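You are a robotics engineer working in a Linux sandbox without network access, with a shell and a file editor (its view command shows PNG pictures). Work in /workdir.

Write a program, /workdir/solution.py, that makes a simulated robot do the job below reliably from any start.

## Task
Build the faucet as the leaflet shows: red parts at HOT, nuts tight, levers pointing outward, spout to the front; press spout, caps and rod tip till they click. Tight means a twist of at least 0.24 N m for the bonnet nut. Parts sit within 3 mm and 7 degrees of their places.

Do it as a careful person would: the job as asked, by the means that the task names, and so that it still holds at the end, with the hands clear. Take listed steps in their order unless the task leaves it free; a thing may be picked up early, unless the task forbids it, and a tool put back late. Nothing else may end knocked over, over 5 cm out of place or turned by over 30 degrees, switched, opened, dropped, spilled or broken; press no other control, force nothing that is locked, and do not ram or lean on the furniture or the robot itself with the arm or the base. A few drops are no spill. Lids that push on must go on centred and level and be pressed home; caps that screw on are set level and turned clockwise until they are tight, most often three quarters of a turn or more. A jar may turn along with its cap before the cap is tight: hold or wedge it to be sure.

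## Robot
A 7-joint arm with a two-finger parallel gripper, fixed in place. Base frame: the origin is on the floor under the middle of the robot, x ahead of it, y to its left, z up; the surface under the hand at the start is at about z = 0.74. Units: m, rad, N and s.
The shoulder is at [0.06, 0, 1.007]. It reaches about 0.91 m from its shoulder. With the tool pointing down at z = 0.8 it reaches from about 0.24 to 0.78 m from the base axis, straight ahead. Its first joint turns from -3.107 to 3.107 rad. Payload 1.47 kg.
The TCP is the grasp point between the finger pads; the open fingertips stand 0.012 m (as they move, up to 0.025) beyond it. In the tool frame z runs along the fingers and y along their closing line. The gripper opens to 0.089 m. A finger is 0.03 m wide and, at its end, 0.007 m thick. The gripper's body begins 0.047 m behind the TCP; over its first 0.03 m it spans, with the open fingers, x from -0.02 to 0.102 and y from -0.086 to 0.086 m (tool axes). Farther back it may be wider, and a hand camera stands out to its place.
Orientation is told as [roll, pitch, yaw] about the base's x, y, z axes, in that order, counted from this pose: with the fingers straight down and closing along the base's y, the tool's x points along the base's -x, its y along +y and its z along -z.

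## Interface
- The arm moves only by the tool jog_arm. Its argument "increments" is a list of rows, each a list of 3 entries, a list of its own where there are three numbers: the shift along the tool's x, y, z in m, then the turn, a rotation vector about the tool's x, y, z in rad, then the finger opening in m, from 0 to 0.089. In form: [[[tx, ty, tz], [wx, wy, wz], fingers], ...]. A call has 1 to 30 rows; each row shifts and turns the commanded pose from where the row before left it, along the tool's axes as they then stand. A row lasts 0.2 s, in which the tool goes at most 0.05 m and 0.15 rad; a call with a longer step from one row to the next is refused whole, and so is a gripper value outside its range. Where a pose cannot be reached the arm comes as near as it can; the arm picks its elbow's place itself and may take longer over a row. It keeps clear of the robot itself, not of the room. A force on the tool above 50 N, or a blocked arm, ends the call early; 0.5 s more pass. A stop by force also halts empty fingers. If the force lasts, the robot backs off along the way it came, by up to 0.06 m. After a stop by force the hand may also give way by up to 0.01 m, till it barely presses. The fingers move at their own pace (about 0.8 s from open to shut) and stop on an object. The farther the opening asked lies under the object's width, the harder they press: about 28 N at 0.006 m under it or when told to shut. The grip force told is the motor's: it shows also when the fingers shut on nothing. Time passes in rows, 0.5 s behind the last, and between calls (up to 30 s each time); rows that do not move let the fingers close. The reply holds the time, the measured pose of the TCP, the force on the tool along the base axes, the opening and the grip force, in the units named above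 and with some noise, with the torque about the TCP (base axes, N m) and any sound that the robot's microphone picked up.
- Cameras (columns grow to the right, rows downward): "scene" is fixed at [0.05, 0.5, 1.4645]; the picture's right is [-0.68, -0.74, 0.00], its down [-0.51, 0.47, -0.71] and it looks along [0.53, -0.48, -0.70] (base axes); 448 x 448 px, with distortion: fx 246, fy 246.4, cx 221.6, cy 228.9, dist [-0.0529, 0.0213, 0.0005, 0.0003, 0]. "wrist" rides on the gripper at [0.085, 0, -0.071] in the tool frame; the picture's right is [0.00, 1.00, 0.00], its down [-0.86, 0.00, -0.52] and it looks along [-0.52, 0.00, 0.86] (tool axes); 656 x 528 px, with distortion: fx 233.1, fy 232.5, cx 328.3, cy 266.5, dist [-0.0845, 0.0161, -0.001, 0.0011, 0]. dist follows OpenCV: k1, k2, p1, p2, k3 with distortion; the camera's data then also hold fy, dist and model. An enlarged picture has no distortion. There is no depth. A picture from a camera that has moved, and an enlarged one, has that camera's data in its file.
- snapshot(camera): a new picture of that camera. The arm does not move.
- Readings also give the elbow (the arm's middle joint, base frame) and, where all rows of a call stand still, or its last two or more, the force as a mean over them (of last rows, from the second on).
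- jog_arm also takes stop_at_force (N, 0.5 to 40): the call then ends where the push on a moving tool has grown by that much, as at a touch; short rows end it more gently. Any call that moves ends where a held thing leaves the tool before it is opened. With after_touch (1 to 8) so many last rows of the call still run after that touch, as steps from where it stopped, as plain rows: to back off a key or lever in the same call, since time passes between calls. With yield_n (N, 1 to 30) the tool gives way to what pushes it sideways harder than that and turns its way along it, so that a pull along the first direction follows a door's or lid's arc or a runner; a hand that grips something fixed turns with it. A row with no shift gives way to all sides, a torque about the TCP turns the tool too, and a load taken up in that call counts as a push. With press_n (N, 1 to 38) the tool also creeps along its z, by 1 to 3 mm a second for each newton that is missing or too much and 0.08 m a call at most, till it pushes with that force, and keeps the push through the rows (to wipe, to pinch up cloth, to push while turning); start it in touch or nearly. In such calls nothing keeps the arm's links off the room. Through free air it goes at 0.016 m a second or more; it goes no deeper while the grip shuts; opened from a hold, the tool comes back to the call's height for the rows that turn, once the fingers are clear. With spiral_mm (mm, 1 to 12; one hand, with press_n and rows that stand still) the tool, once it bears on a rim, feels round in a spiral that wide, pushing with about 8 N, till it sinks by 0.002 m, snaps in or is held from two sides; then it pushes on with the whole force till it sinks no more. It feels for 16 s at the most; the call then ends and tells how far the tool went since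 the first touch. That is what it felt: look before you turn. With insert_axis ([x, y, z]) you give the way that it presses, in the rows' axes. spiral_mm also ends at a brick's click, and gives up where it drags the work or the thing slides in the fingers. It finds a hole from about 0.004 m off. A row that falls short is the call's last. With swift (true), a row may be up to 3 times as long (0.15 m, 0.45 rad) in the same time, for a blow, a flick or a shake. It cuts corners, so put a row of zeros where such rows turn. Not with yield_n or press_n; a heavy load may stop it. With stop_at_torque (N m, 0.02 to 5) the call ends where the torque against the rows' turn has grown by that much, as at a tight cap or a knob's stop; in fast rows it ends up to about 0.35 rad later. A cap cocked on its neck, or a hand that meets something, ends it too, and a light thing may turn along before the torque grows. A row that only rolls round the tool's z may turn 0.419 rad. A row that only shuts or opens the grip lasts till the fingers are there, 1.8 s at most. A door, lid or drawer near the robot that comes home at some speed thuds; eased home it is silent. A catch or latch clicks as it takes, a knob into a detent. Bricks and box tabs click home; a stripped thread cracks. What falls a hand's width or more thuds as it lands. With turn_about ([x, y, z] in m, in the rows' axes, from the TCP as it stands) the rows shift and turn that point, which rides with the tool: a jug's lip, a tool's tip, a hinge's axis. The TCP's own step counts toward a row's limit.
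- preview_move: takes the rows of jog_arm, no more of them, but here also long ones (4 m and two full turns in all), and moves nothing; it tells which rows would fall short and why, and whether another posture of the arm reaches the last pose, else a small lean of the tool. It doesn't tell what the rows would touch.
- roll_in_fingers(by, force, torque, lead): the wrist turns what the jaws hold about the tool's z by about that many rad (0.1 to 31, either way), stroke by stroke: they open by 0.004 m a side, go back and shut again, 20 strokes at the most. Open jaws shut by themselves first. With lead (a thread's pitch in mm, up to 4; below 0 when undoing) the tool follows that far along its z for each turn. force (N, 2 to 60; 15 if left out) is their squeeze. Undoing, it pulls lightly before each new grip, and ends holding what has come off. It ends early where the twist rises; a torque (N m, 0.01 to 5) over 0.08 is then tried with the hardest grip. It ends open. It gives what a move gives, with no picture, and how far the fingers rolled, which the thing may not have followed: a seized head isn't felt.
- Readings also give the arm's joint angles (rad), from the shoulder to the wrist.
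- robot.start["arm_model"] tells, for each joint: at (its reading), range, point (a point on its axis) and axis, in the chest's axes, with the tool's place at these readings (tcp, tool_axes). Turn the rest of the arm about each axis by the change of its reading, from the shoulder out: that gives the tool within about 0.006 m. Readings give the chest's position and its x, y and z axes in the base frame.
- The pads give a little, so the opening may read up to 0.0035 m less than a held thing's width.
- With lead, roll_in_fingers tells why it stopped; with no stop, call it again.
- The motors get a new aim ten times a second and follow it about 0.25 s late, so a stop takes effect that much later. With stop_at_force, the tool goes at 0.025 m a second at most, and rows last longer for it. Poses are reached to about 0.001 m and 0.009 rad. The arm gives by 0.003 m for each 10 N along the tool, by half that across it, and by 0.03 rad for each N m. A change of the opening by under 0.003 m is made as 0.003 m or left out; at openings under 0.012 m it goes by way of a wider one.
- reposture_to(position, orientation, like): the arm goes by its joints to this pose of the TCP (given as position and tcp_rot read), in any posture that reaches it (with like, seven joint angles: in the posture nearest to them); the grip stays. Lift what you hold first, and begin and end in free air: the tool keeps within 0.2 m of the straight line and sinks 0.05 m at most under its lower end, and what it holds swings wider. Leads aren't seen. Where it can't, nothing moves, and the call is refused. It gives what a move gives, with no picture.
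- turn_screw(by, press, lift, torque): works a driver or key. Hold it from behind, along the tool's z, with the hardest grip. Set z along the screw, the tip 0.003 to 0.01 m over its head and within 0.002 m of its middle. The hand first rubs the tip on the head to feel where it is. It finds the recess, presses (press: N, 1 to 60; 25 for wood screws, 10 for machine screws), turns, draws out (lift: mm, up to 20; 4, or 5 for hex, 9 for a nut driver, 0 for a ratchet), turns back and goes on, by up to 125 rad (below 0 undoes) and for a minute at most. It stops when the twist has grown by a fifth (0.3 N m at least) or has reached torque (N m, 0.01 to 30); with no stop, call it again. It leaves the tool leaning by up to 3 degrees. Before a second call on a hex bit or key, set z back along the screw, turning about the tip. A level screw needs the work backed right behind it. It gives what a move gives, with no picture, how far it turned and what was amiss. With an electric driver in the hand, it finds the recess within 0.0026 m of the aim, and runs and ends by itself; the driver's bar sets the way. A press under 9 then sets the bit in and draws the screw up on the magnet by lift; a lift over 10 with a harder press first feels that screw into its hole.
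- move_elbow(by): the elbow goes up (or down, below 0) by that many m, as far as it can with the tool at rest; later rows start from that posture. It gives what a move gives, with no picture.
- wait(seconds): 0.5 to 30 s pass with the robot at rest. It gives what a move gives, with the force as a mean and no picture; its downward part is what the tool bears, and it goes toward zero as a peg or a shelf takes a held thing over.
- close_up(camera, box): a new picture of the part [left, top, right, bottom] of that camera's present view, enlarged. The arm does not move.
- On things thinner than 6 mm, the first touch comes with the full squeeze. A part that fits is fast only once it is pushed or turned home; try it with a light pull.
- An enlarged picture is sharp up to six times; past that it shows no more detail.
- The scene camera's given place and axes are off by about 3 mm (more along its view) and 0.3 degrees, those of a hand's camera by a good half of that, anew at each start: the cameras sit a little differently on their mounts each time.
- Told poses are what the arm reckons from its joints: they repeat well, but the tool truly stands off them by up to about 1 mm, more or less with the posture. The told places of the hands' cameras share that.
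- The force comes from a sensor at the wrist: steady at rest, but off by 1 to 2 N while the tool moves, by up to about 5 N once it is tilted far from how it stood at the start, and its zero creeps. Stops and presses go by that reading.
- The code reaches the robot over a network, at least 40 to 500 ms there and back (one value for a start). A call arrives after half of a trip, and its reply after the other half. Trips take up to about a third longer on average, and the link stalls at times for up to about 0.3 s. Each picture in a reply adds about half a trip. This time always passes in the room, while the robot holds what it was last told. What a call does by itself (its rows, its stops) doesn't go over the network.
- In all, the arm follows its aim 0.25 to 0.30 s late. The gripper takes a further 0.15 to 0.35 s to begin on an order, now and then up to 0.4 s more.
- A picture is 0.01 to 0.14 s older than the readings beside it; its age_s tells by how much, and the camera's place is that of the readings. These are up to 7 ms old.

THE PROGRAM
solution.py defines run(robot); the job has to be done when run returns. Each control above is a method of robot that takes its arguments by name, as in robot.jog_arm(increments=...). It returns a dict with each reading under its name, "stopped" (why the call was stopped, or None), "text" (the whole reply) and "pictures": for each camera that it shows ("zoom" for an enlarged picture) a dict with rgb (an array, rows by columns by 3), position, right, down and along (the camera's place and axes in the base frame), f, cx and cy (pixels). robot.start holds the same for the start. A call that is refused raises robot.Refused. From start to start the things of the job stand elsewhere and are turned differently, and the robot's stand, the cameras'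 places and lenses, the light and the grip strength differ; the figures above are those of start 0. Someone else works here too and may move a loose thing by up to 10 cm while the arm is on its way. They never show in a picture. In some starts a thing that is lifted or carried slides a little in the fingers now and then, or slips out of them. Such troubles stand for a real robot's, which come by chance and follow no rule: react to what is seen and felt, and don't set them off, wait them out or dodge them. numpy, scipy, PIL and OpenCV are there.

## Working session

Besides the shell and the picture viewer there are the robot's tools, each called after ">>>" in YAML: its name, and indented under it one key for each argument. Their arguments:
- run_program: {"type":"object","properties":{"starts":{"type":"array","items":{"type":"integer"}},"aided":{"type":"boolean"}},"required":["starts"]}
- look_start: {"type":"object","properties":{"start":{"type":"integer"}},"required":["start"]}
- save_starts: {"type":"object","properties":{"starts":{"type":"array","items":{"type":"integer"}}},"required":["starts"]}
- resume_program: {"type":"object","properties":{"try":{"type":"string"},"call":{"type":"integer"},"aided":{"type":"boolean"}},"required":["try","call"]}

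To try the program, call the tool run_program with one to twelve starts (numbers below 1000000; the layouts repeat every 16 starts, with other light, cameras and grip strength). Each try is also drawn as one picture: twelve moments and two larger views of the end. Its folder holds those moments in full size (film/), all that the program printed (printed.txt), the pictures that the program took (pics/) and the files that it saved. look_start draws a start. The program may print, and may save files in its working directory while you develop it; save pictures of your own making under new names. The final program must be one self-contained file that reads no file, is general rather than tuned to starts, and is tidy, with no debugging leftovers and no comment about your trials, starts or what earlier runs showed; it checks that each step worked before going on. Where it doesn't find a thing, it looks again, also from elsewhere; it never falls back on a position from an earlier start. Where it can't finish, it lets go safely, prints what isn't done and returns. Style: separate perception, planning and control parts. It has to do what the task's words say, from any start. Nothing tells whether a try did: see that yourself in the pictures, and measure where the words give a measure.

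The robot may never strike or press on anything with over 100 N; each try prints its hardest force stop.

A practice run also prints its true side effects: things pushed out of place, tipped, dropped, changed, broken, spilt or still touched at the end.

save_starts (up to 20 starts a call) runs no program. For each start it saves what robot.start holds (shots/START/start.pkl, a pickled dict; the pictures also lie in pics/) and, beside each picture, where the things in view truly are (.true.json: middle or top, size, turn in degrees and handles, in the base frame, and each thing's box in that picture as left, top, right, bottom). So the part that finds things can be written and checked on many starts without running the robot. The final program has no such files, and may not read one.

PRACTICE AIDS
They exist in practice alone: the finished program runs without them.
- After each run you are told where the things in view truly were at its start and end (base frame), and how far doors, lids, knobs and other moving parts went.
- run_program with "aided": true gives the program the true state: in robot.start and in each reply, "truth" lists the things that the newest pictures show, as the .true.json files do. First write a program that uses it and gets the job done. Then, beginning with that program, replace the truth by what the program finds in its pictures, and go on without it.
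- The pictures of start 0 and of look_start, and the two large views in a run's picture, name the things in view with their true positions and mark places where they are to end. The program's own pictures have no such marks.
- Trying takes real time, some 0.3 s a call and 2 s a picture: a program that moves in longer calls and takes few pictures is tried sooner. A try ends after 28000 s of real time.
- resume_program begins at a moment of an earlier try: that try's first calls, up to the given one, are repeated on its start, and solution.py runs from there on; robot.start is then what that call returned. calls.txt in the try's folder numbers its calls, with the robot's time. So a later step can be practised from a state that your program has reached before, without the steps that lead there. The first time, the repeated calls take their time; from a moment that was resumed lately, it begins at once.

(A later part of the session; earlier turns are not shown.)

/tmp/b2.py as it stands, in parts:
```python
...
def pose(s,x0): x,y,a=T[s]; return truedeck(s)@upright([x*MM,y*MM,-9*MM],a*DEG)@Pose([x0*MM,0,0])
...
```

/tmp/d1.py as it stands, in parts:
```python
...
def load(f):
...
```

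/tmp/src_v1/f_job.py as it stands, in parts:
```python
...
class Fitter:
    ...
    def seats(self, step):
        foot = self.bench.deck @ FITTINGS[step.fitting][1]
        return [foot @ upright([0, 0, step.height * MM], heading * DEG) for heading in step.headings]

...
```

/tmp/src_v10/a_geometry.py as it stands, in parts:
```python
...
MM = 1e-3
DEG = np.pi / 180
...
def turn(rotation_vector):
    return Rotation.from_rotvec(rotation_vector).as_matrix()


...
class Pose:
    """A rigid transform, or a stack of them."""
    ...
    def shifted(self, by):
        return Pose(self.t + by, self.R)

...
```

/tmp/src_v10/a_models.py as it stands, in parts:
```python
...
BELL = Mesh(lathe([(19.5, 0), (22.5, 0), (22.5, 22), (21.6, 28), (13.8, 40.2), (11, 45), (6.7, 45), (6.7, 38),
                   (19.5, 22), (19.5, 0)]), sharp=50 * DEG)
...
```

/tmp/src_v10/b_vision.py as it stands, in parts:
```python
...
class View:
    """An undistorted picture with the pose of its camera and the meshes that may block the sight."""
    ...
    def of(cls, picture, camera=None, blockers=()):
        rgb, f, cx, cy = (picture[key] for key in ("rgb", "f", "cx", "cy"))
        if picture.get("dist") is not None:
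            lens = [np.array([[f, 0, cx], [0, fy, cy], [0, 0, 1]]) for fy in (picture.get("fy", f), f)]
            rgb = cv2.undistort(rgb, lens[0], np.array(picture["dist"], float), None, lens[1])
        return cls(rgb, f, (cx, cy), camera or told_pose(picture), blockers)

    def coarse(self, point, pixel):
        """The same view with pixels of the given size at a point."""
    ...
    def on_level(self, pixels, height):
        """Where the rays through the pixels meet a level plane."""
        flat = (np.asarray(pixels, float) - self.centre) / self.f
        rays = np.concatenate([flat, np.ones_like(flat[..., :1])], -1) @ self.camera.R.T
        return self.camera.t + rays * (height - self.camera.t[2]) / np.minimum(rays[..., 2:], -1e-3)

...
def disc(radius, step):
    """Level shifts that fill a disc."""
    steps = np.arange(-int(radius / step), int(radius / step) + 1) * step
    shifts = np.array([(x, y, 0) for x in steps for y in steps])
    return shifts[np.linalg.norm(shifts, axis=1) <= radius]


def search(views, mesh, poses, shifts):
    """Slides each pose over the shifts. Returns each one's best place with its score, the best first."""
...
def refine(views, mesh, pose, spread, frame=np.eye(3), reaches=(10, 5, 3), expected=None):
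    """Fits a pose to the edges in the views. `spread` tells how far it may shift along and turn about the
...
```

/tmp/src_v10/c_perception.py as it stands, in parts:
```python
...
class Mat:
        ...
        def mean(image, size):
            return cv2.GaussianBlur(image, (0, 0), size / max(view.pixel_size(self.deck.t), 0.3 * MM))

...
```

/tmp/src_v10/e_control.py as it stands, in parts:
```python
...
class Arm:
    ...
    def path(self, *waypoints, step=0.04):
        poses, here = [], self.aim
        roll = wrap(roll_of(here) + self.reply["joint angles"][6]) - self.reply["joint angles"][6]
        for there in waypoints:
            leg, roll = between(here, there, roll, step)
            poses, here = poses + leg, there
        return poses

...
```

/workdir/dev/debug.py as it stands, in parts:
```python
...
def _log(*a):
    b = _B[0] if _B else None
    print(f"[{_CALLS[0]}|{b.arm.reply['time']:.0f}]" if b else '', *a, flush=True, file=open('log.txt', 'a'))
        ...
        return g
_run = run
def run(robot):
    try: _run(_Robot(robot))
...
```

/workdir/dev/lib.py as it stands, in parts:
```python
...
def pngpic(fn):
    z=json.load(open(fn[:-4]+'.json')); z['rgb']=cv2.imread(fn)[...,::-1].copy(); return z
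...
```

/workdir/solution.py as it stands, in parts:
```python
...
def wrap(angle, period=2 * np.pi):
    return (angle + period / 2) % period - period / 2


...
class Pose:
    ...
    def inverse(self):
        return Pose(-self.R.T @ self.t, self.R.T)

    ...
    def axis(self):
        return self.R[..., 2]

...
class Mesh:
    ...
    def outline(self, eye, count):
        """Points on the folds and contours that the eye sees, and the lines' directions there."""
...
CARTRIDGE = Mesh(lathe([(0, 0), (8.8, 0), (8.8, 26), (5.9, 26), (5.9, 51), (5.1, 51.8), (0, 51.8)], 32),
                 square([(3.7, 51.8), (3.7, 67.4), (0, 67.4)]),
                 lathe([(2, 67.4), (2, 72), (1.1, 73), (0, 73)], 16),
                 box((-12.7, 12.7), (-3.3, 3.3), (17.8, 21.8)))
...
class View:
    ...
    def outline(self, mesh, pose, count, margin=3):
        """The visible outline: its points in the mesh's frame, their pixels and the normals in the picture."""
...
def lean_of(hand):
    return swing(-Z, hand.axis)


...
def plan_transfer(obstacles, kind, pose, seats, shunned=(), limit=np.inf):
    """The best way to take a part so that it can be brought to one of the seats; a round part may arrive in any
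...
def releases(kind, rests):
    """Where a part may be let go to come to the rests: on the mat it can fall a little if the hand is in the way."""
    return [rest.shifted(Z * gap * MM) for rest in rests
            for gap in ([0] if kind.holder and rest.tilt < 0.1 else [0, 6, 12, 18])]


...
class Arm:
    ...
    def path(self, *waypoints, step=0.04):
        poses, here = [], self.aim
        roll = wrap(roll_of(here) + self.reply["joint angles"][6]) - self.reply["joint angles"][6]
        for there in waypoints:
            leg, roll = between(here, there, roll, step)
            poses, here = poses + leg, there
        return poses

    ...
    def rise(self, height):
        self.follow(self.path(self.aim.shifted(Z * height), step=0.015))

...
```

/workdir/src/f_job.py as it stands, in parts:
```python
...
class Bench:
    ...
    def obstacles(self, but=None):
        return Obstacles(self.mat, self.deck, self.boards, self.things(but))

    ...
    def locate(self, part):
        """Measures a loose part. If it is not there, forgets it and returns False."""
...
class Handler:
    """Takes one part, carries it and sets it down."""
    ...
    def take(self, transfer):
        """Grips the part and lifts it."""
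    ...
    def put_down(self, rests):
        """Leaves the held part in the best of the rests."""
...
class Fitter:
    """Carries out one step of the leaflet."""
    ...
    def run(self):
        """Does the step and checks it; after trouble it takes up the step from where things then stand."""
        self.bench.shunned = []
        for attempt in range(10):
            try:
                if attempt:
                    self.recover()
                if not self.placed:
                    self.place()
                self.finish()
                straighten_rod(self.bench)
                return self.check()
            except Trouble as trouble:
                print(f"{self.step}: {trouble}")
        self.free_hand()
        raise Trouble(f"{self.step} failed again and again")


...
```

```bash
cd /workdir && cat > /tmp/sh.py <<'E'
import cv2,numpy as np,glob,json,re,sys,os
d,lo,hi=sys.argv[1],int(sys.argv[2]),int(sys.argv[3]); zmax=float(sys.argv[4]) if len(sys.argv)>4 else 1.03
w=int(sys.argv[5]) if len(sys.argv)>5 else 200; cols=1800//w
if os.path.exists('/tmp/a.png'): os.remove('/tmp/a.png')
fs=sorted(glob.glob(f'/workdir/runs/{d}/pics/*_zoom.png'),key=lambda f:int(re.findall(r'(\d+)_zoom',f)[0]))
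ims=[]
for f in fs:
    n=int(re.findall(r'(\d+)_zoom',f)[0])
    if not lo<=n<=hi: continue
    z=json.load(open(f[:-4]+'.json'))
    if z['position'][2]>zmax: continue
    im=cv2.imread(f); im=(255*(im/255.)**.8).astype(np.uint8); im=cv2.resize(im,(w,int(w*.805)),interpolation=cv2.INTER_AREA)
    cv2.putText(im,str(n),(4,16),0,.5,(0,255,255),1); ims.append(im)
print(len(ims)); ims=ims[:cols*8]
while len(ims)%cols: ims.append(ims[0]*0)
cv2.imwrite('/tmp/a.png',np.vstack([np.hstack(ims[k:k+cols]) for k in range(0,len(ims),cols)]))
E
python3 /tmp/sh.py 047_start203 330 1900
```

```text
202
```

View /tmp/a.png

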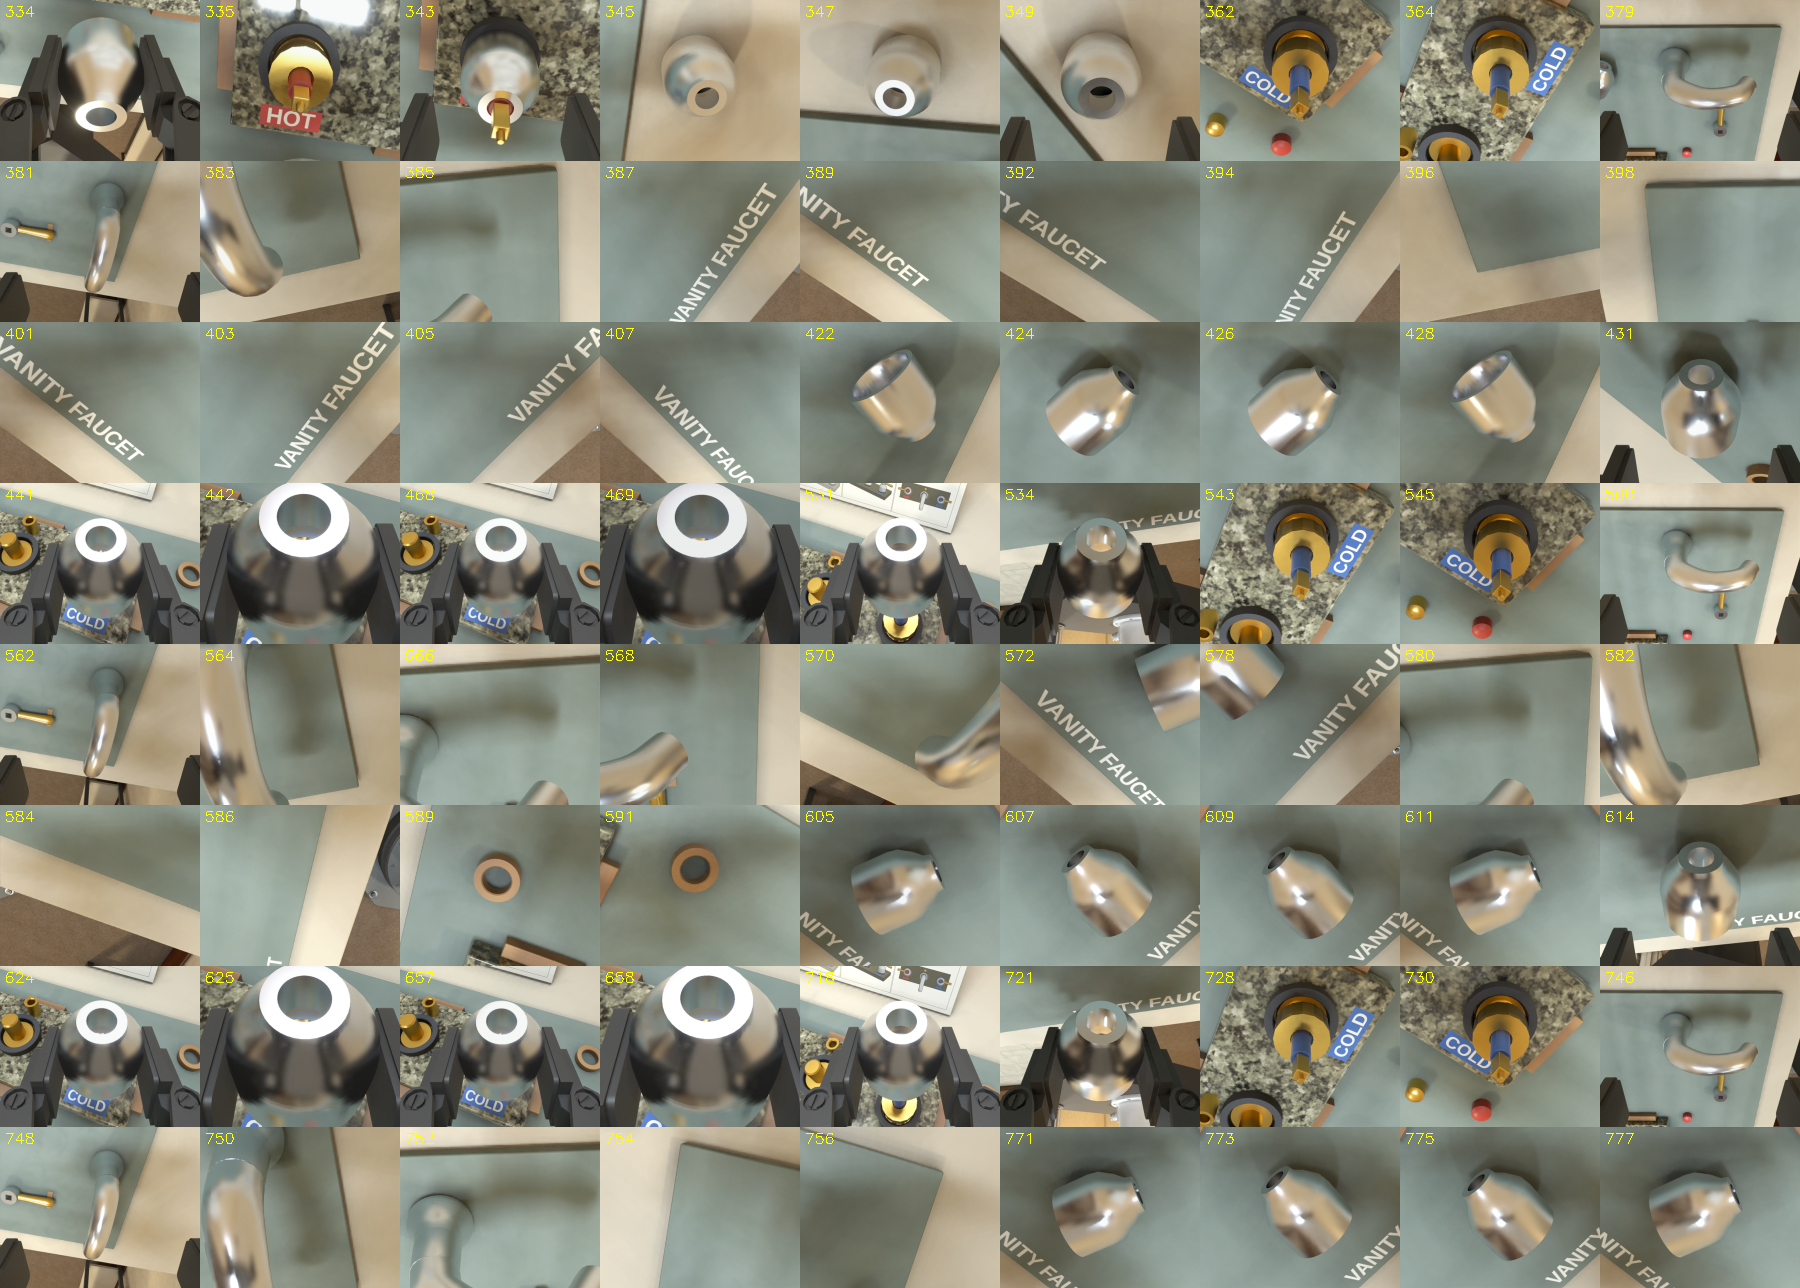

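```bash
cd /workdir && cat src/b_vision.py; sed -n '/^def fit_nearby/,/^def /p;/^def fit_in_hand/,/^def /p' src/c_search.py; cat runs/047_start203/pics/442_zoom.json; ls runs/047_start203/pics | sed 's/_.*//' | sort -nu | awk '$1>=425 && $1<=545' | tr '\n' ' '
```

```text
# ======================================================================================================
# Perception: pictures and model fitting
# ======================================================================================================

def told_pose(picture):
    axes = np.transpose([picture["right"], picture["down"], picture["along"]])
    return Pose(picture["position"], Rotation.from_matrix(axes).as_matrix())


class View:
    """An undistorted picture with the pose of its camera and the meshes that may block the sight."""

    def __init__(self, rgb, f, centre, camera, blockers=()):
        self.rgb, self.f, self.centre, self.camera, self.blockers = rgb, f, np.array(centre), camera, list(blockers)
        self.size, self.copies = np.array(rgb.shape[1::-1]), {}
        tone = cv2.GaussianBlur(np.sqrt(rgb.astype(np.float32) / 255 + 0.02), (0, 0), 1.0)
        self.gradients = [cv2.Sobel(tone, -1, *order, ksize=3) / 8 for order in ((1, 0), (0, 1))]
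        grain = np.percentile(np.linalg.norm(self.gradients[0], axis=-1), 25)
        self.faint = 0.003 + 2 * min(grain, 0.002)

    @classmethod
    def of(cls, picture, camera=None, blockers=()):
        rgb, f, cx, cy = (picture[key] for key in ("rgb", "f", "cx", "cy"))
        if picture.get("dist") is not None:
            lens = [np.array([[f, 0, cx], [0, fy, cy], [0, 0, 1]]) for fy in (picture.get("fy", f), f)]
            rgb = cv2.undistort(rgb, lens[0], np.array(picture["dist"], float), None, lens[1])
        return cls(rgb, f, (cx, cy), camera or told_pose(picture), blockers)

    def coarse(self, point, pixel):
        """The same view with pixels of the given size at a point."""
        factor = max(round(2 * pixel / self.pixel_size(point)) / 2, 1)
        if factor == 1:
            return self
        if factor not in self.copies:
            rgb = cv2.resize(self.rgb, None, fx=1 / factor, fy=1 / factor, interpolation=cv2.INTER_AREA)
            centre = (self.centre + 0.5) / factor - 0.5
            self.copies[factor] = View(rgb, self.f / factor, centre, self.camera, self.blockers)
        return self.copies[factor]

    def colours(self, points):
        """The picture's colours at a grid of points; black outside of it."""
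        return cv2.remap(self.rgb, self.project(points).astype(np.float32), None, cv2.INTER_LINEAR)

    def project(self, points):
        local = (points - self.camera.t) @ self.camera.R
        return self.centre + self.f * local[..., :2] / np.maximum(local[..., 2:], 1e-3)

    def on_level(self, pixels, height):
        """Where the rays through the pixels meet a level plane."""
        flat = (np.asarray(pixels, float) - self.centre) / self.f
        rays = np.concatenate([flat, np.ones_like(flat[..., :1])], -1) @ self.camera.R.T
        return self.camera.t + rays * (height - self.camera.t[2]) / np.minimum(rays[..., 2:], -1e-3)

    def pixel_size(self, point):
        return (point - self.camera.t) @ self.camera.axis / self.f

    def shows(self, points, margin=3):
        pixels = self.project(points)
        return ((pixels > margin) & (pixels < self.size - 1 - margin)).all(-1)

    def unblocked(self, points, margin=3):
        free = self.shows(points, margin)
        for mesh, pose in self.blockers:
            back = pose.inverse()
            free[free] = ~mesh.hides(back(self.camera.t), back(points[free]))
        return free

    def silhouette(self, things):
        """The pixels that the things cover, and a few around them."""
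        mask = np.zeros(self.rgb.shape[:2], np.uint8)
        for mesh, pose in things:
            for quad in np.clip(self.project(pose(mesh.quads)), -1e4, 1e4).astype(np.int32):
                cv2.fillConvexPoly(mask, quad, 1)
        return cv2.dilate(mask, np.ones((7, 7))) > 0

    def outline(self, mesh, pose, count, margin=3):
        """The visible outline: its points in the mesh's frame, their pixels and the normals in the picture."""
        points, directions = mesh.outline(pose.inverse()(self.camera.t), count)
        free = self.unblocked(pose(points), margin)
        points, directions = points[free], directions[free]
        pixels = self.project(pose(points))
        along = unit(self.project(pose(points + 0.1 * MM * directions)) - pixels)
        return points, pixels, along[:, ::-1] * [-1, 1]

    def edge_strength(self, pixels, normals):
        """How strongly the picture shows an edge across the normals, at pixels of shape (points, samples, 2)."""
        along = normals[:, None, ::-1] * [1, -1]
        gx, gy = (sum(cv2.remap(g, (pixels + k * along).astype(np.float32), None, cv2.INTER_LINEAR)
                      for k in (-2, 0, 2)) / 3 for g in self.gradients)
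        nx, ny = normals.T[:, :, None, None]
        return np.maximum(np.linalg.norm(gx * nx + gy * ny, axis=-1) - np.linalg.norm(gy * nx - gx * ny, axis=-1), 0)

    def edges_near(self, pixels, normals, reach):
        """Offsets along the normals, and weights, of the three clearest edges within reach of each pixel."""
        offsets = np.arange(-reach - 1, reach + 1.5)
        g = self.edge_strength(pixels[:, None] + offsets[:, None] * normals[:, None], normals)
        before, here, after = g[:, :-2], g[:, 1:-1], g[:, 2:]
        peaks = here * ((here >= before) & (here > after) & (here > self.faint / 2))
        exact = offsets[1:-1] + np.clip((before - after) / 2 / np.minimum(before - 2 * here + after, -1e-9), -1, 1)
        best = np.argsort(-peaks, axis=1)[:, :3]
        peaks = np.take_along_axis(peaks, best, 1)
        return np.take_along_axis(exact, best, 1), peaks / (peaks + self.faint)

    @cached_property
    def evidence(self):
        """For each of twelve directions, how clearly (in per cent) an edge with that normal passes each pixel."""
        (gx, gy), layers = self.gradients, []
        for angle in np.arange(12) * np.pi / 12:
            c, s = np.float32([np.cos(angle), np.sin(angle)])
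            edge = np.linalg.norm(gx * c + gy * s, axis=-1) - 1.5 * np.linalg.norm(gy * c - gx * s, axis=-1)
            edge = np.maximum(edge - self.faint / 2, 0)
            edge = cv2.GaussianBlur(edge / (edge + 2 * self.faint), (0, 0), 0.8)
            layers.append(np.round(100 * edge - 60 * cv2.blur(edge, (17, 17))).astype(np.int8))
        return np.pad(np.array(layers)[:, 1:-1, 1:-1], ((0, 0), (1, 1), (1, 1)))

    def match(self, mesh, pose, shifts, count=90):
        """How well the outline lies on edges, for each of the shifts of the pose."""
        points, _, normals = self.outline(mesh, pose, count, margin=-self.size.max())
        if len(points) < count / 4:
            return np.zeros(len(shifts))
        layers = np.round(np.arctan2(normals[:, 1], normals[:, 0]) * 12 / np.pi).astype(int) % 12
        pixels = np.clip(np.round(self.project(pose(points) + shifts[:, None])).astype(int), 0, self.size - 1)
        return self.evidence[layers, pixels[..., 1], pixels[..., 0]].mean(1) / 100


def disc(radius, step):
    """Level shifts that fill a disc."""
    steps = np.arange(-int(radius / step), int(radius / step) + 1) * step
    shifts = np.array([(x, y, 0) for x in steps for y in steps])
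    return shifts[np.linalg.norm(shifts, axis=1) <= radius]


def search(views, mesh, poses, shifts):
    """Slides each pose over the shifts. Returns each one's best place with its score, the best first."""
    found = []
    for pose in poses:
        scores = np.mean([view.match(mesh, pose, shifts) for view in views], 0)
        found.append((scores.max(), pose.shifted(shifts[scores.argmax()])))
    return sorted(found, key=lambda item: -item[0])


@dataclass
class Trace:
    """Outline points of a model paired with the edges found beside them in one view."""
    view: View
    points: np.ndarray
    pixels: np.ndarray
    normals: np.ndarray
    offsets: np.ndarray
    weights: np.ndarray

    def misses(self, pixels, tolerance):
        """Distance in pixels from each point to its likeliest edge, and the weight that pair deserves."""
        gaps = ((pixels - self.pixels) * self.normals).sum(-1)[:, None] - self.offsets
        weights = self.weights * np.exp(-0.5 * (gaps / tolerance) ** 2)
        rows, best = np.arange(len(gaps)), weights.argmax(1)
        return gaps[rows, best], weights[rows, best]


def trace(view, mesh, pose, reach, count=500):
    points, pixels, normals = view.outline(mesh, pose, count)
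    if len(points) < 10:
        return None
    return Trace(view, points, pixels, normals, *view.edges_near(pixels, normals, reach))


def refine(views, mesh, pose, spread, frame=np.eye(3), reaches=(10, 5, 3), expected=None):
    """Fits a pose to the edges in the views. `spread` tells how far it may shift along and turn about the
    axes of `frame` from the expected pose. Returns the pose and the share of the outline that was found."""
    expected = expected or pose
    pivot, prior = mesh.centre, np.diag(1 / np.maximum(spread, 1e-7) ** 2)
    traces = []
    for reach in reaches:
        traces = [t for t in (trace(view, mesh, pose, reach) for view in views) if t]
        for tolerance in np.geomspace(reach * 0.7, max(reach * 0.25, 0.8), 5):
            off = np.r_[(pose(pivot) - expected(pivot)) @ frame, turn_vector(pose.R @ expected.R.T) @ frame]
            normal, pull = prior.copy(), prior @ off
            for t in traces:
                world, camera = pose(t.points), t.view.camera
                pixels = t.view.project(world)
                gaps, weights = t.misses(pixels, tolerance)
                slant = ((pixels - t.view.centre) * t.normals).sum(-1)
                push = np.c_[t.view.f * t.normals, -slant] @ camera.R.T / ((world - camera.t) @ camera.axis)[:, None]
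                jacobian = np.c_[push @ frame, np.cross(world - pose(pivot), push) @ frame]
                weights = weights * 0.25 / tolerance ** 2
                normal += jacobian.T @ (jacobian * weights[:, None])
                pull += jacobian.T @ (gaps * weights)
            step = -np.linalg.solve(normal, pull)
            pose = pose.turned(frame @ step[3:], pose(pivot)).shifted(frame @ step[:3])
    found = [t.misses(t.view.project(pose(t.points)), 1.5)[1] for t in traces]
    return pose, float(np.concatenate(found).mean()) if found else 0.0
def fit_nearby(view, mesh, pose):
    """The pose of a thing whose place is known to a few millimetres and whose height is known, and its score."""
    found = search([view.coarse(pose.t, 0.3 * MM)], mesh, [pose], disc(3 * MM, 0.3 * MM))[0][1]
    return best(refine([view], mesh, start, [0.8 * MM, 0.8 * MM, 0, 0, 0, 0.015]) for start in (pose, found))


def best(fits):
def fit_in_hand(view, kind, hand, held):
    """The pose of a held part in the tool's frame, and its score. It may have slid and swung between the pads."""
    mesh, spread = kind.mesh, np.array([0.8 * MM, 0.5 * MM, 0.8 * MM, 0.01, 0.02, 0.02])
    pose, score = refine([view], mesh, hand @ held, spread, hand.R, reaches=(12, 6, 3))
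    pivot = held(Z * np.mean(kind.band) * MM)
    for widest, slide, grain in ((24, 0.012, 0.6 * MM), (180, 0.006 + mesh.radius / 3, 0.9 * MM)):
        poses = [hand @ held.turned(Y * angle * DEG, pivot) for angle in np.arange(-widest, widest + 1, 3)]
        slides = disc(slide, grain)[:, [0, 2, 1]] @ hand.R.T
        for _, slid in search([view.coarse(pose(mesh.centre), 0.75 * grain)], mesh, poses, slides)[:3]:
            slid, slid_score = refine([view], mesh, slid, spread * [2, 1, 2, 1, 3, 1], hand.R, reaches=(8, 5, 3))
            if slid_score > score + 0.04:
                pose, score = slid, slid_score
        if score > 0.48:
            break
    return hand.inverse() @ pose, score


def levelled(kind, pose, pivot):
{"position": [0.5566, 0.2472, 0.9859], "right": [0.903, -0.4296, -0.0016], "down": [-0.346, -0.7252, -0.5953], "along": [0.2546, 0.5381, -0.8035], "f": 1168.7, "cx": 319.6, "cy": 24.0, "age_s": 0.093}426 428 431 441 442 468 469 531 534 543 545 
```

```bash
cd /workdir && sed -n '/^class Eye/,/^def /p' src/*.py | head -70; sed -n '/^class Mesh/,/^def /p' src/a_geometry.py; cat dev/drop_test.py; cat > /tmp/t1.py <<'E'
exec(open('/workdir/dev/lib.py').read())
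d='/workdir/runs/047_start203/pics/'
vs=[View.of(pngpic(d+f'{n}_zoom.png')) for n in (605,607)]
# ray intersection of image middles
def mid(v): return v.on_level(v.size/2,.77)
c=np.mean([mid(v) for v in vs],0); print(c)
best_=[]
for tilt in (90,122):
  for yaw in np.arange(0,360,10):
    p=Pose(R=turn(Z*yaw*DEG)@turn(X*tilt*DEG)); p=p.shifted(c-p(BELL.centre)); p=p.shifted(Z*(.749-p(BELL.vertices)[:,2].min()))
    best_+=search([v.coarse(c,.6*MM) for v in vs],BELL,[p],disc(.02,.001))
s,p=max(best_,key=lambda x:x[0]); p,s=refine(vs,BELL,p,[.002]*3+[.05]*3); print(s,p(BELL.centre),p.axis,p.tilt/DEG)
E
python3 /tmp/t1.py
```

```text
class Eye:
    """The hand's camera."""

    def __init__(self, robot, arm):
        self.robot, self.arm = robot, arm
        self.lens = robot.snapshot(camera="wrist")["pictures"]["wrist"]
        self.mount = arm.pose.inverse() @ told_pose(self.lens)

    def wide(self):
        return View.of(self.robot.snapshot(camera="wrist")["pictures"]["wrist"], self.arm.pose @ self.mount)

    def look(self, point, radius, blockers=()):
        """An enlarged picture of a ball around a point."""
        camera, lens = self.arm.pose @ self.mount, self.lens
        local = camera.inverse()(point)
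        slope = local[:2] / local[2]
        bent = slope * np.polyval([lens["dist"][1], lens["dist"][0], 1], slope @ slope)
        size = np.array(lens["rgb"].shape[1::-1])
        half = size / size[1] * np.clip(radius * lens["f"] / local[2], size[1] / 12, size[1] / 2 - 1)
        middle = np.clip(lens["f"] * bent + [lens["cx"], lens["cy"]], half, size - 1 - half)
        reply = self.robot.close_up(camera="wrist", box=[int(v) for v in (*(middle - half), *(middle + half))])
        hand = Mesh(*(box(*extents) for extents in hand_boxes(self.arm.width)[:9]))
        return View.of(reply["pictures"]["zoom"], camera, [(hand, self.arm.pose), *blockers])


@dataclass(eq=False)
class Part:
    """A part or a holder on the bench; it is `sure` once it has been seen clearly."""
    kind: Kind
    pose: Pose
    score: float = 0.0
    sure: bool = False
    seated: bool = False

    @property
    def centre(self):
        return self.pose(self.kind.mesh.centre)

    def overlaps(self, things):
        """Whether this part and one of the things would take up the same room."""
        mine = self.pose(self.kind.mesh.surface)
        for mesh, pose in things:
            other = pose(mesh.surface)
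            top = max(min(mine[:, 2].max(), other[:, 2].max()), mine[:, 2].min(), other[:, 2].min())
            a, b = (cKDTree(points[points[:, 2] <= top, :2]) for points in (mine, other))
            if max((a.query(b.data)[0] < 2.5 * MM).mean(), (b.query(a.data)[0] < 2.5 * MM).mean()) > 0.35:
                return True
        return False


def colour_mask(view, colour, mat, things):
class Mesh:
    """A quad mesh joined from stacks of rings; folds sharper than `sharp` show as lines in a picture."""

    def __init__(self, *stacks, sharp=30 * DEG):
        self.stacks = stacks
        vertices, quads, edges, sides = [], [], [], []
        for rings in stacks:
            corner = sum(map(len, vertices)) + np.arange(rings[..., 0].size).reshape(rings.shape[:2])
            face = sum(map(len, quads)) + np.arange(corner[1:].size).reshape(corner[1:].shape)
            after = np.roll(corner, -1, 1)
            vertices.append(rings.reshape(-1, 3))
            quads.append(np.stack([corner[:-1], after[:-1], after[1:], corner[1:]], -1).reshape(-1, 4))
            edges += [np.stack([corner[1:-1], after[1:-1]], -1), np.stack([corner[:-1], corner[1:]], -1)]
            sides += [np.stack([face[:-1], face[1:]], -1), np.stack([np.roll(face, 1, 1), face], -1)]
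            if np.allclose(rings[0], rings[-1]):
                edges.append(np.stack([corner[0], after[0]], -1))
                sides.append(np.stack([face[-1], face[0]], -1))
        self.vertices = np.vstack(vertices)
        self.quads = q = self.vertices[np.vstack(quads)]
        self.edges = self.vertices[np.vstack([e.reshape(-1, 2) for e in edges])]
        self.sides = np.vstack([s.reshape(-1, 2) for s in sides])
        self.normals = unit(np.cross(q[:, 2] - q[:, 0], q[:, 3] - q[:, 1]) / MM ** 2)
        self.sharp = self.normals[self.sides].prod(1).sum(-1) < np.cos(sharp)
        low, high = self.vertices.min(0), self.vertices.max(0)
        self.centre = (low + high) / 2
        self.radius = np.linalg.norm(self.vertices - self.centre, axis=1).max()

    def faces_toward(self, eye):
        return ((eye - self.quads.mean(1)) * self.normals).sum(-1) > 0

    def hides(self, eye, points):
        """Which points lie behind this mesh as seen from the eye."""
        front = self.faces_toward(eye)
        corners, normals, rays = self.quads[front] - eye, self.normals[front], points - eye
        walls = np.cross(corners, np.roll(corners, -1, 1))
        behind = rays @ normals.T < (corners[:, 0] * normals).sum(-1) - 0.15 * MM
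        for k in range(4):
            behind &= rays @ walls[:, k].T <= 0
        return behind.any(1)

    def outline(self, eye, count):
        """Points on the folds and contours that the eye sees, and the lines' directions there."""
        front = self.faces_toward(eye)[self.sides]
        edges = self.edges[front.any(1) & (self.sharp | ~front.all(1))]
        steps = edges[:, 1] - edges[:, 0]
        lengths = np.linalg.norm(np.cross(steps, unit(edges[:, 0] - eye)), axis=1) + 1e-12
        ends = np.cumsum(lengths)
        marks = (np.arange(count) + 0.5) * ends[-1] / count
        k = np.searchsorted(ends, marks)
        points = edges[k, 1] - steps[k] * ((ends[k] - marks) / lengths[k])[:, None]
        seen = ~self.hides(eye, points)
        return points[seen], unit(steps[k])[seen]

    @cached_property
    def surface(self):
        """Points spread over the surface."""
        points, spacing = [], 3 * MM
        for a, b, c, d in self.quads:
            u, v = (np.linspace(0, 1, 2 + int(np.linalg.norm(side) / spacing))[:, None] for side in (c - d, d - a))
            near, far = a + u * (b - a), d + u * (c - d)
            points.append((near + v[:, None] * (far - near)).reshape(-1, 3))
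        points = np.vstack(points)
        return points[np.unique(np.round(points / spacing), axis=0, return_index=True)[1]]


_go0 = Bench.go; _DROP = {}
def _go1(self, goal, part=None, sweep=0.0):
    if not _DROP:
        import os, re
        n = int(re.findall(r'start(\d+)', os.getcwd())[-1]) if 'start' in os.getcwd() else int(abs(self.robot.start['position'][0]) * 1e5)
        rng = _DROP['rng'] = np.random.default_rng(n)
        _DROP['kinds'] = [str(rng.choice(g)) for g in (['ring', 'red cartridge', 'blue cartridge', 'red cartridge'], ['nut', 'bell', 'bell'], ['lever', 'red cap', 'blue cap'], ['rod', 'tip', 'spout'])]
        _log('WILL DROP', n, _DROP['kinds'])
    if part and part.kind.name in _DROP['kinds']:
        _DROP['kinds'].remove(part.kind.name); arm = self.arm
        way = plan_way(self.obstacles(part), arm.aim, goal, arm.opening, sweep); u = _DROP['rng'].uniform(0, .7)
        arm.move(way[0], way[0].shifted(u * (way[1].t - way[0].t)), step=.025)
        arm.set_fingers(arm.width + 0.012); arm.set_fingers(0)
        raise Dropped("test drop")
    return _go0(self, goal, part, sweep)
Bench.go = _go1
[0.40842249 0.31398396 0.77      ]
0.2497540698175632 [0.40868116 0.31443598 0.77127155] [ 0.9369442   0.34947762 -0.00098209] 90.05626967742677
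```

```bash
cd /workdir && cat > dev/lying_test.py <<'E'


_leaflet = leaflet
def leaflet(hot, cold):
    s = [s for s in _leaflet(hot, cold) if s.fitting == cold and s.kind in ("ring", "blue cartridge", "nut", "bell")]
    return s + s[-1:] * 3
_run1 = Fitter.run; _K = [0]
def _run2(self):
    bench = self.bench
    if self.step.kind == "bell":
        bells = [p for p in bench.parts if p.kind is self.kind]
        part = min(bells, key=lambda p: np.linalg.norm(p.centre - self.seats[0].t)); part.seated = False
        if _K[0] == 0:
            other = max(bells, key=lambda p: np.linalg.norm(p.centre - self.seats[0].t)); other.seated = True
        h = Handler(bench, part); bench.shunned = []
        rests = [r for r in h.rests() if r.tilt > 0.5]
        yaws = np.array([np.arctan2(r.axis[1], r.axis[0]) for r in rests])
        want = (20, 60, -70, 150)[_K[0]] * DEG; _K[0] += 1
        rests = releases(self.kind, [r for r, y in zip(rests, yaws) if abs(wrap(y - want)) < 0.6])
        try:
            t = plan_transfer(bench.obstacles(part), self.kind, part.pose, rests) if (part.pose.t[2] > bench.deck.t[2] + .02 or bench.locate(part)) else None
            _log("LAYING", round(want / DEG), bool(t))
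            if t:
                h.take(t); bench.arm.rise(0.07); h.put_down(rests)
        except Trouble:
            pass
    return _run1(self)
Fitter.run = _run2
_near1 = fit_nearby
def fit_nearby(view, mesh, pose):
    if mesh is CARTRIDGE: _log("   post visible", len(view.outline(mesh, pose, 500)[0]), "of", len(mesh.outline(pose.inverse()(view.camera.t), 500)[0]), "lean", (lean_of(_B[0].arm.pose) / DEG).round(), np.round(_B[0].arm.reply["joint angles"], 2))
    return _near1(view, mesh, pose)
E
sed -i 's/for attempt in range(10):/for attempt in range(10):/' src/f_job.py; sh dev/mkd.sh < dev/lying_test.py; python3 - <<'E'
# the test must wrap the logging wrappers, so put it last; fewer attempts keep it short
s=open('/workdir/solution.py').read(); t=open('/workdir/dev/lying_test.py').read()
s=s.replace(t,'').replace('for attempt in range(10):','for attempt in range(2):')
s=s.replace("_run = run\n",t+"_run = run\n")
open('/workdir/solution.py','w').write(s)
E
python3 -c "import solution"
```

```text
(no output)
```

>>> run_program:
  starts: [203,205]
  aided: true

```text
start 203: the program ran to its end; ended at 969 s after 444 calls; force stops 0; side effects: none; picture: runs/048_start203/film.png
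truly, at the start (base frame, m): red cartridge middle [0.696, 0.287, 0.785], turned -45.0 degrees; chrome bell cover middle [0.808, 0.074, 0.762], turned 33.0 degrees; faucet lever middle [0.583, 0.117, 0.757], turned -45.0 degrees; blue cartridge middle [0.413, 0.569, 0.785], turned -45.0 degrees; chrome bell cover middle [0.276, 0.653, 0.771], turned -64.0 degrees; faucet lever middle [0.244, 0.456, 0.757], turned 135.0 degrees; black base ring middle [0.353, 0.263, 0.754], turned -46.0 degrees; black base ring middle [0.289, 0.36, 0.754], turned 77.0 degrees; black base ring middle [0.633, 0.209, 0.754], turned -45.0 degrees; bonnet nut middle [0.756, 0.246, 0.758], turned 109.0 degrees; red index cap middle [0.562, 0.223, 0.755], turned -94.0 degrees; bonnet nut middle [0.36, 0.622, 0.758], turned -45.0 degrees; blue index cap middle [0.393, 0.648, 0.755], turned -147.0 degrees; faucet spout middle [0.673, 0.066, 0.803], turned -45.0 degrees; brass rod tip middle [0.51, 0.253, 0.757], turned 92.0 degrees; faucet parts board middle [0.477, 0.35, 0.756], turned -45.0 degrees
truly, at the end (base frame, m): red cartridge middle [0.696, 0.287, 0.785], turned -45.0 degrees; chrome bell cover middle [0.311, 0.506, 0.771], turned -30.0 degrees; faucet lever middle [0.583, 0.117, 0.757], turned -45.0 degrees; blue cartridge middle [0.592, 0.32, 0.809], turned -45.0 degrees; chrome bell cover middle [0.276, 0.653, 0.771], turned -64.0 degrees; faucet lever middle [0.244, 0.456, 0.757], turned 135.0 degrees; black base ring middle [0.353, 0.263, 0.754], turned -46.0 degrees; black base ring middle [0.289, 0.36, 0.754], turned 77.0 degrees; black base ring middle [0.592, 0.32, 0.774], turned -32.0 degrees; drain lift rod middle [0.268, 0.58, 0.794], turned -45.0 degrees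; bonnet nut middle [0.592, 0.32, 0.794], turned 105.0 degrees; red index cap middle [0.562, 0.223, 0.755], turned -94.0 degrees; bonnet nut middle [0.36, 0.622, 0.758], turned -45.0 degrees; faucet spout middle [0.672, 0.065, 0.802], turned -45.0 degrees; brass rod tip middle [0.51, 0.253, 0.757], turned 92.0 degrees; faucet deck middle [0.52, 0.392, 0.777], turned -45.0 degrees
bell (right): the bell does not go down
bell (right): the bell does not go down
Stopped: bell (right) failed again and again. Not done: bell (right), bell (right), bell (right), bell (right).

start 205: the program ran to its end; ended at 597 s after 262 calls; force stops 0; side effects: none; picture: runs/048_start205/film.png
truly, at the start (base frame, m): red cartridge middle [0.595, -0.19, 0.785], turned -90.0 degrees; chrome bell cover middle [0.606, -0.377, 0.771], turned -1.0 degrees; faucet lever middle [0.378, -0.234, 0.757], turned -171.0 degrees; blue cartridge middle [0.595, 0.21, 0.785], turned -90.0 degrees; chrome bell cover middle [0.326, 0.245, 0.771], turned 70.0 degrees; faucet lever middle [0.395, 0.25, 0.757], turned 90.0 degrees; black base ring middle [0.305, 0.337, 0.751], turned -22.0 degrees; black base ring middle [0.364, 0.105, 0.754], turned -70.0 degrees; black base ring middle [0.385, -0.167, 0.754], turned -88.0 degrees; drain lift rod middle [0.5, 0.32, 0.794], turned -90.0 degrees; bonnet nut middle [0.595, -0.265, 0.758], turned -90.0 degrees; red index cap middle [0.623, -0.116, 0.755], turned -180.0 degrees; bonnet nut middle [0.579, 0.278, 0.758], turned -157.0 degrees; blue index cap middle [0.588, 0.399, 0.755], turned -6.0 degrees; faucet spout middle [0.423, -0.33, 0.803], turned -90.0 degrees; brass rod tip middle [0.432, 0.002, 0.757], turned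 54.0 degrees
truly, at the end (base frame, m): red cartridge middle [0.595, -0.19, 0.785], turned -90.0 degrees; chrome bell cover middle [0.484, -0.232, 0.77], turned -166.0 degrees; faucet lever middle [0.378, -0.234, 0.757], turned -171.0 degrees; blue cartridge middle [0.545, -0.092, 0.809], turned -90.0 degrees; chrome bell cover middle [0.326, 0.245, 0.771], turned 70.0 degrees; faucet lever middle [0.395, 0.25, 0.757], turned 90.0 degrees; black base ring middle [0.305, 0.337, 0.751], turned -22.0 degrees; black base ring middle [0.364, 0.105, 0.754], turned -70.0 degrees; black base ring middle [0.548, -0.266, 0.754], turned 134.0 degrees; drain lift rod middle [0.5, 0.32, 0.794], turned -90.0 degrees; bonnet nut middle [0.545, -0.092, 0.794], turned -72.0 degrees; red index cap middle [0.623, -0.116, 0.755], turned -180.0 degrees; bonnet nut middle [0.579, 0.278, 0.758], turned -157.0 degrees; blue index cap middle [0.588, 0.399, 0.755], turned -6.0 degrees; faucet spout middle [0.421, -0.331, 0.802], turned -89.0 degrees; brass rod tip middle [0.432, 0.002, 0.757], turned 54.0 degrees
bell (right): the bell is held badly
bell (right): the part left the fingers
Stopped: bell (right) failed again and again. Not done: bell (right), bell (right).
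```

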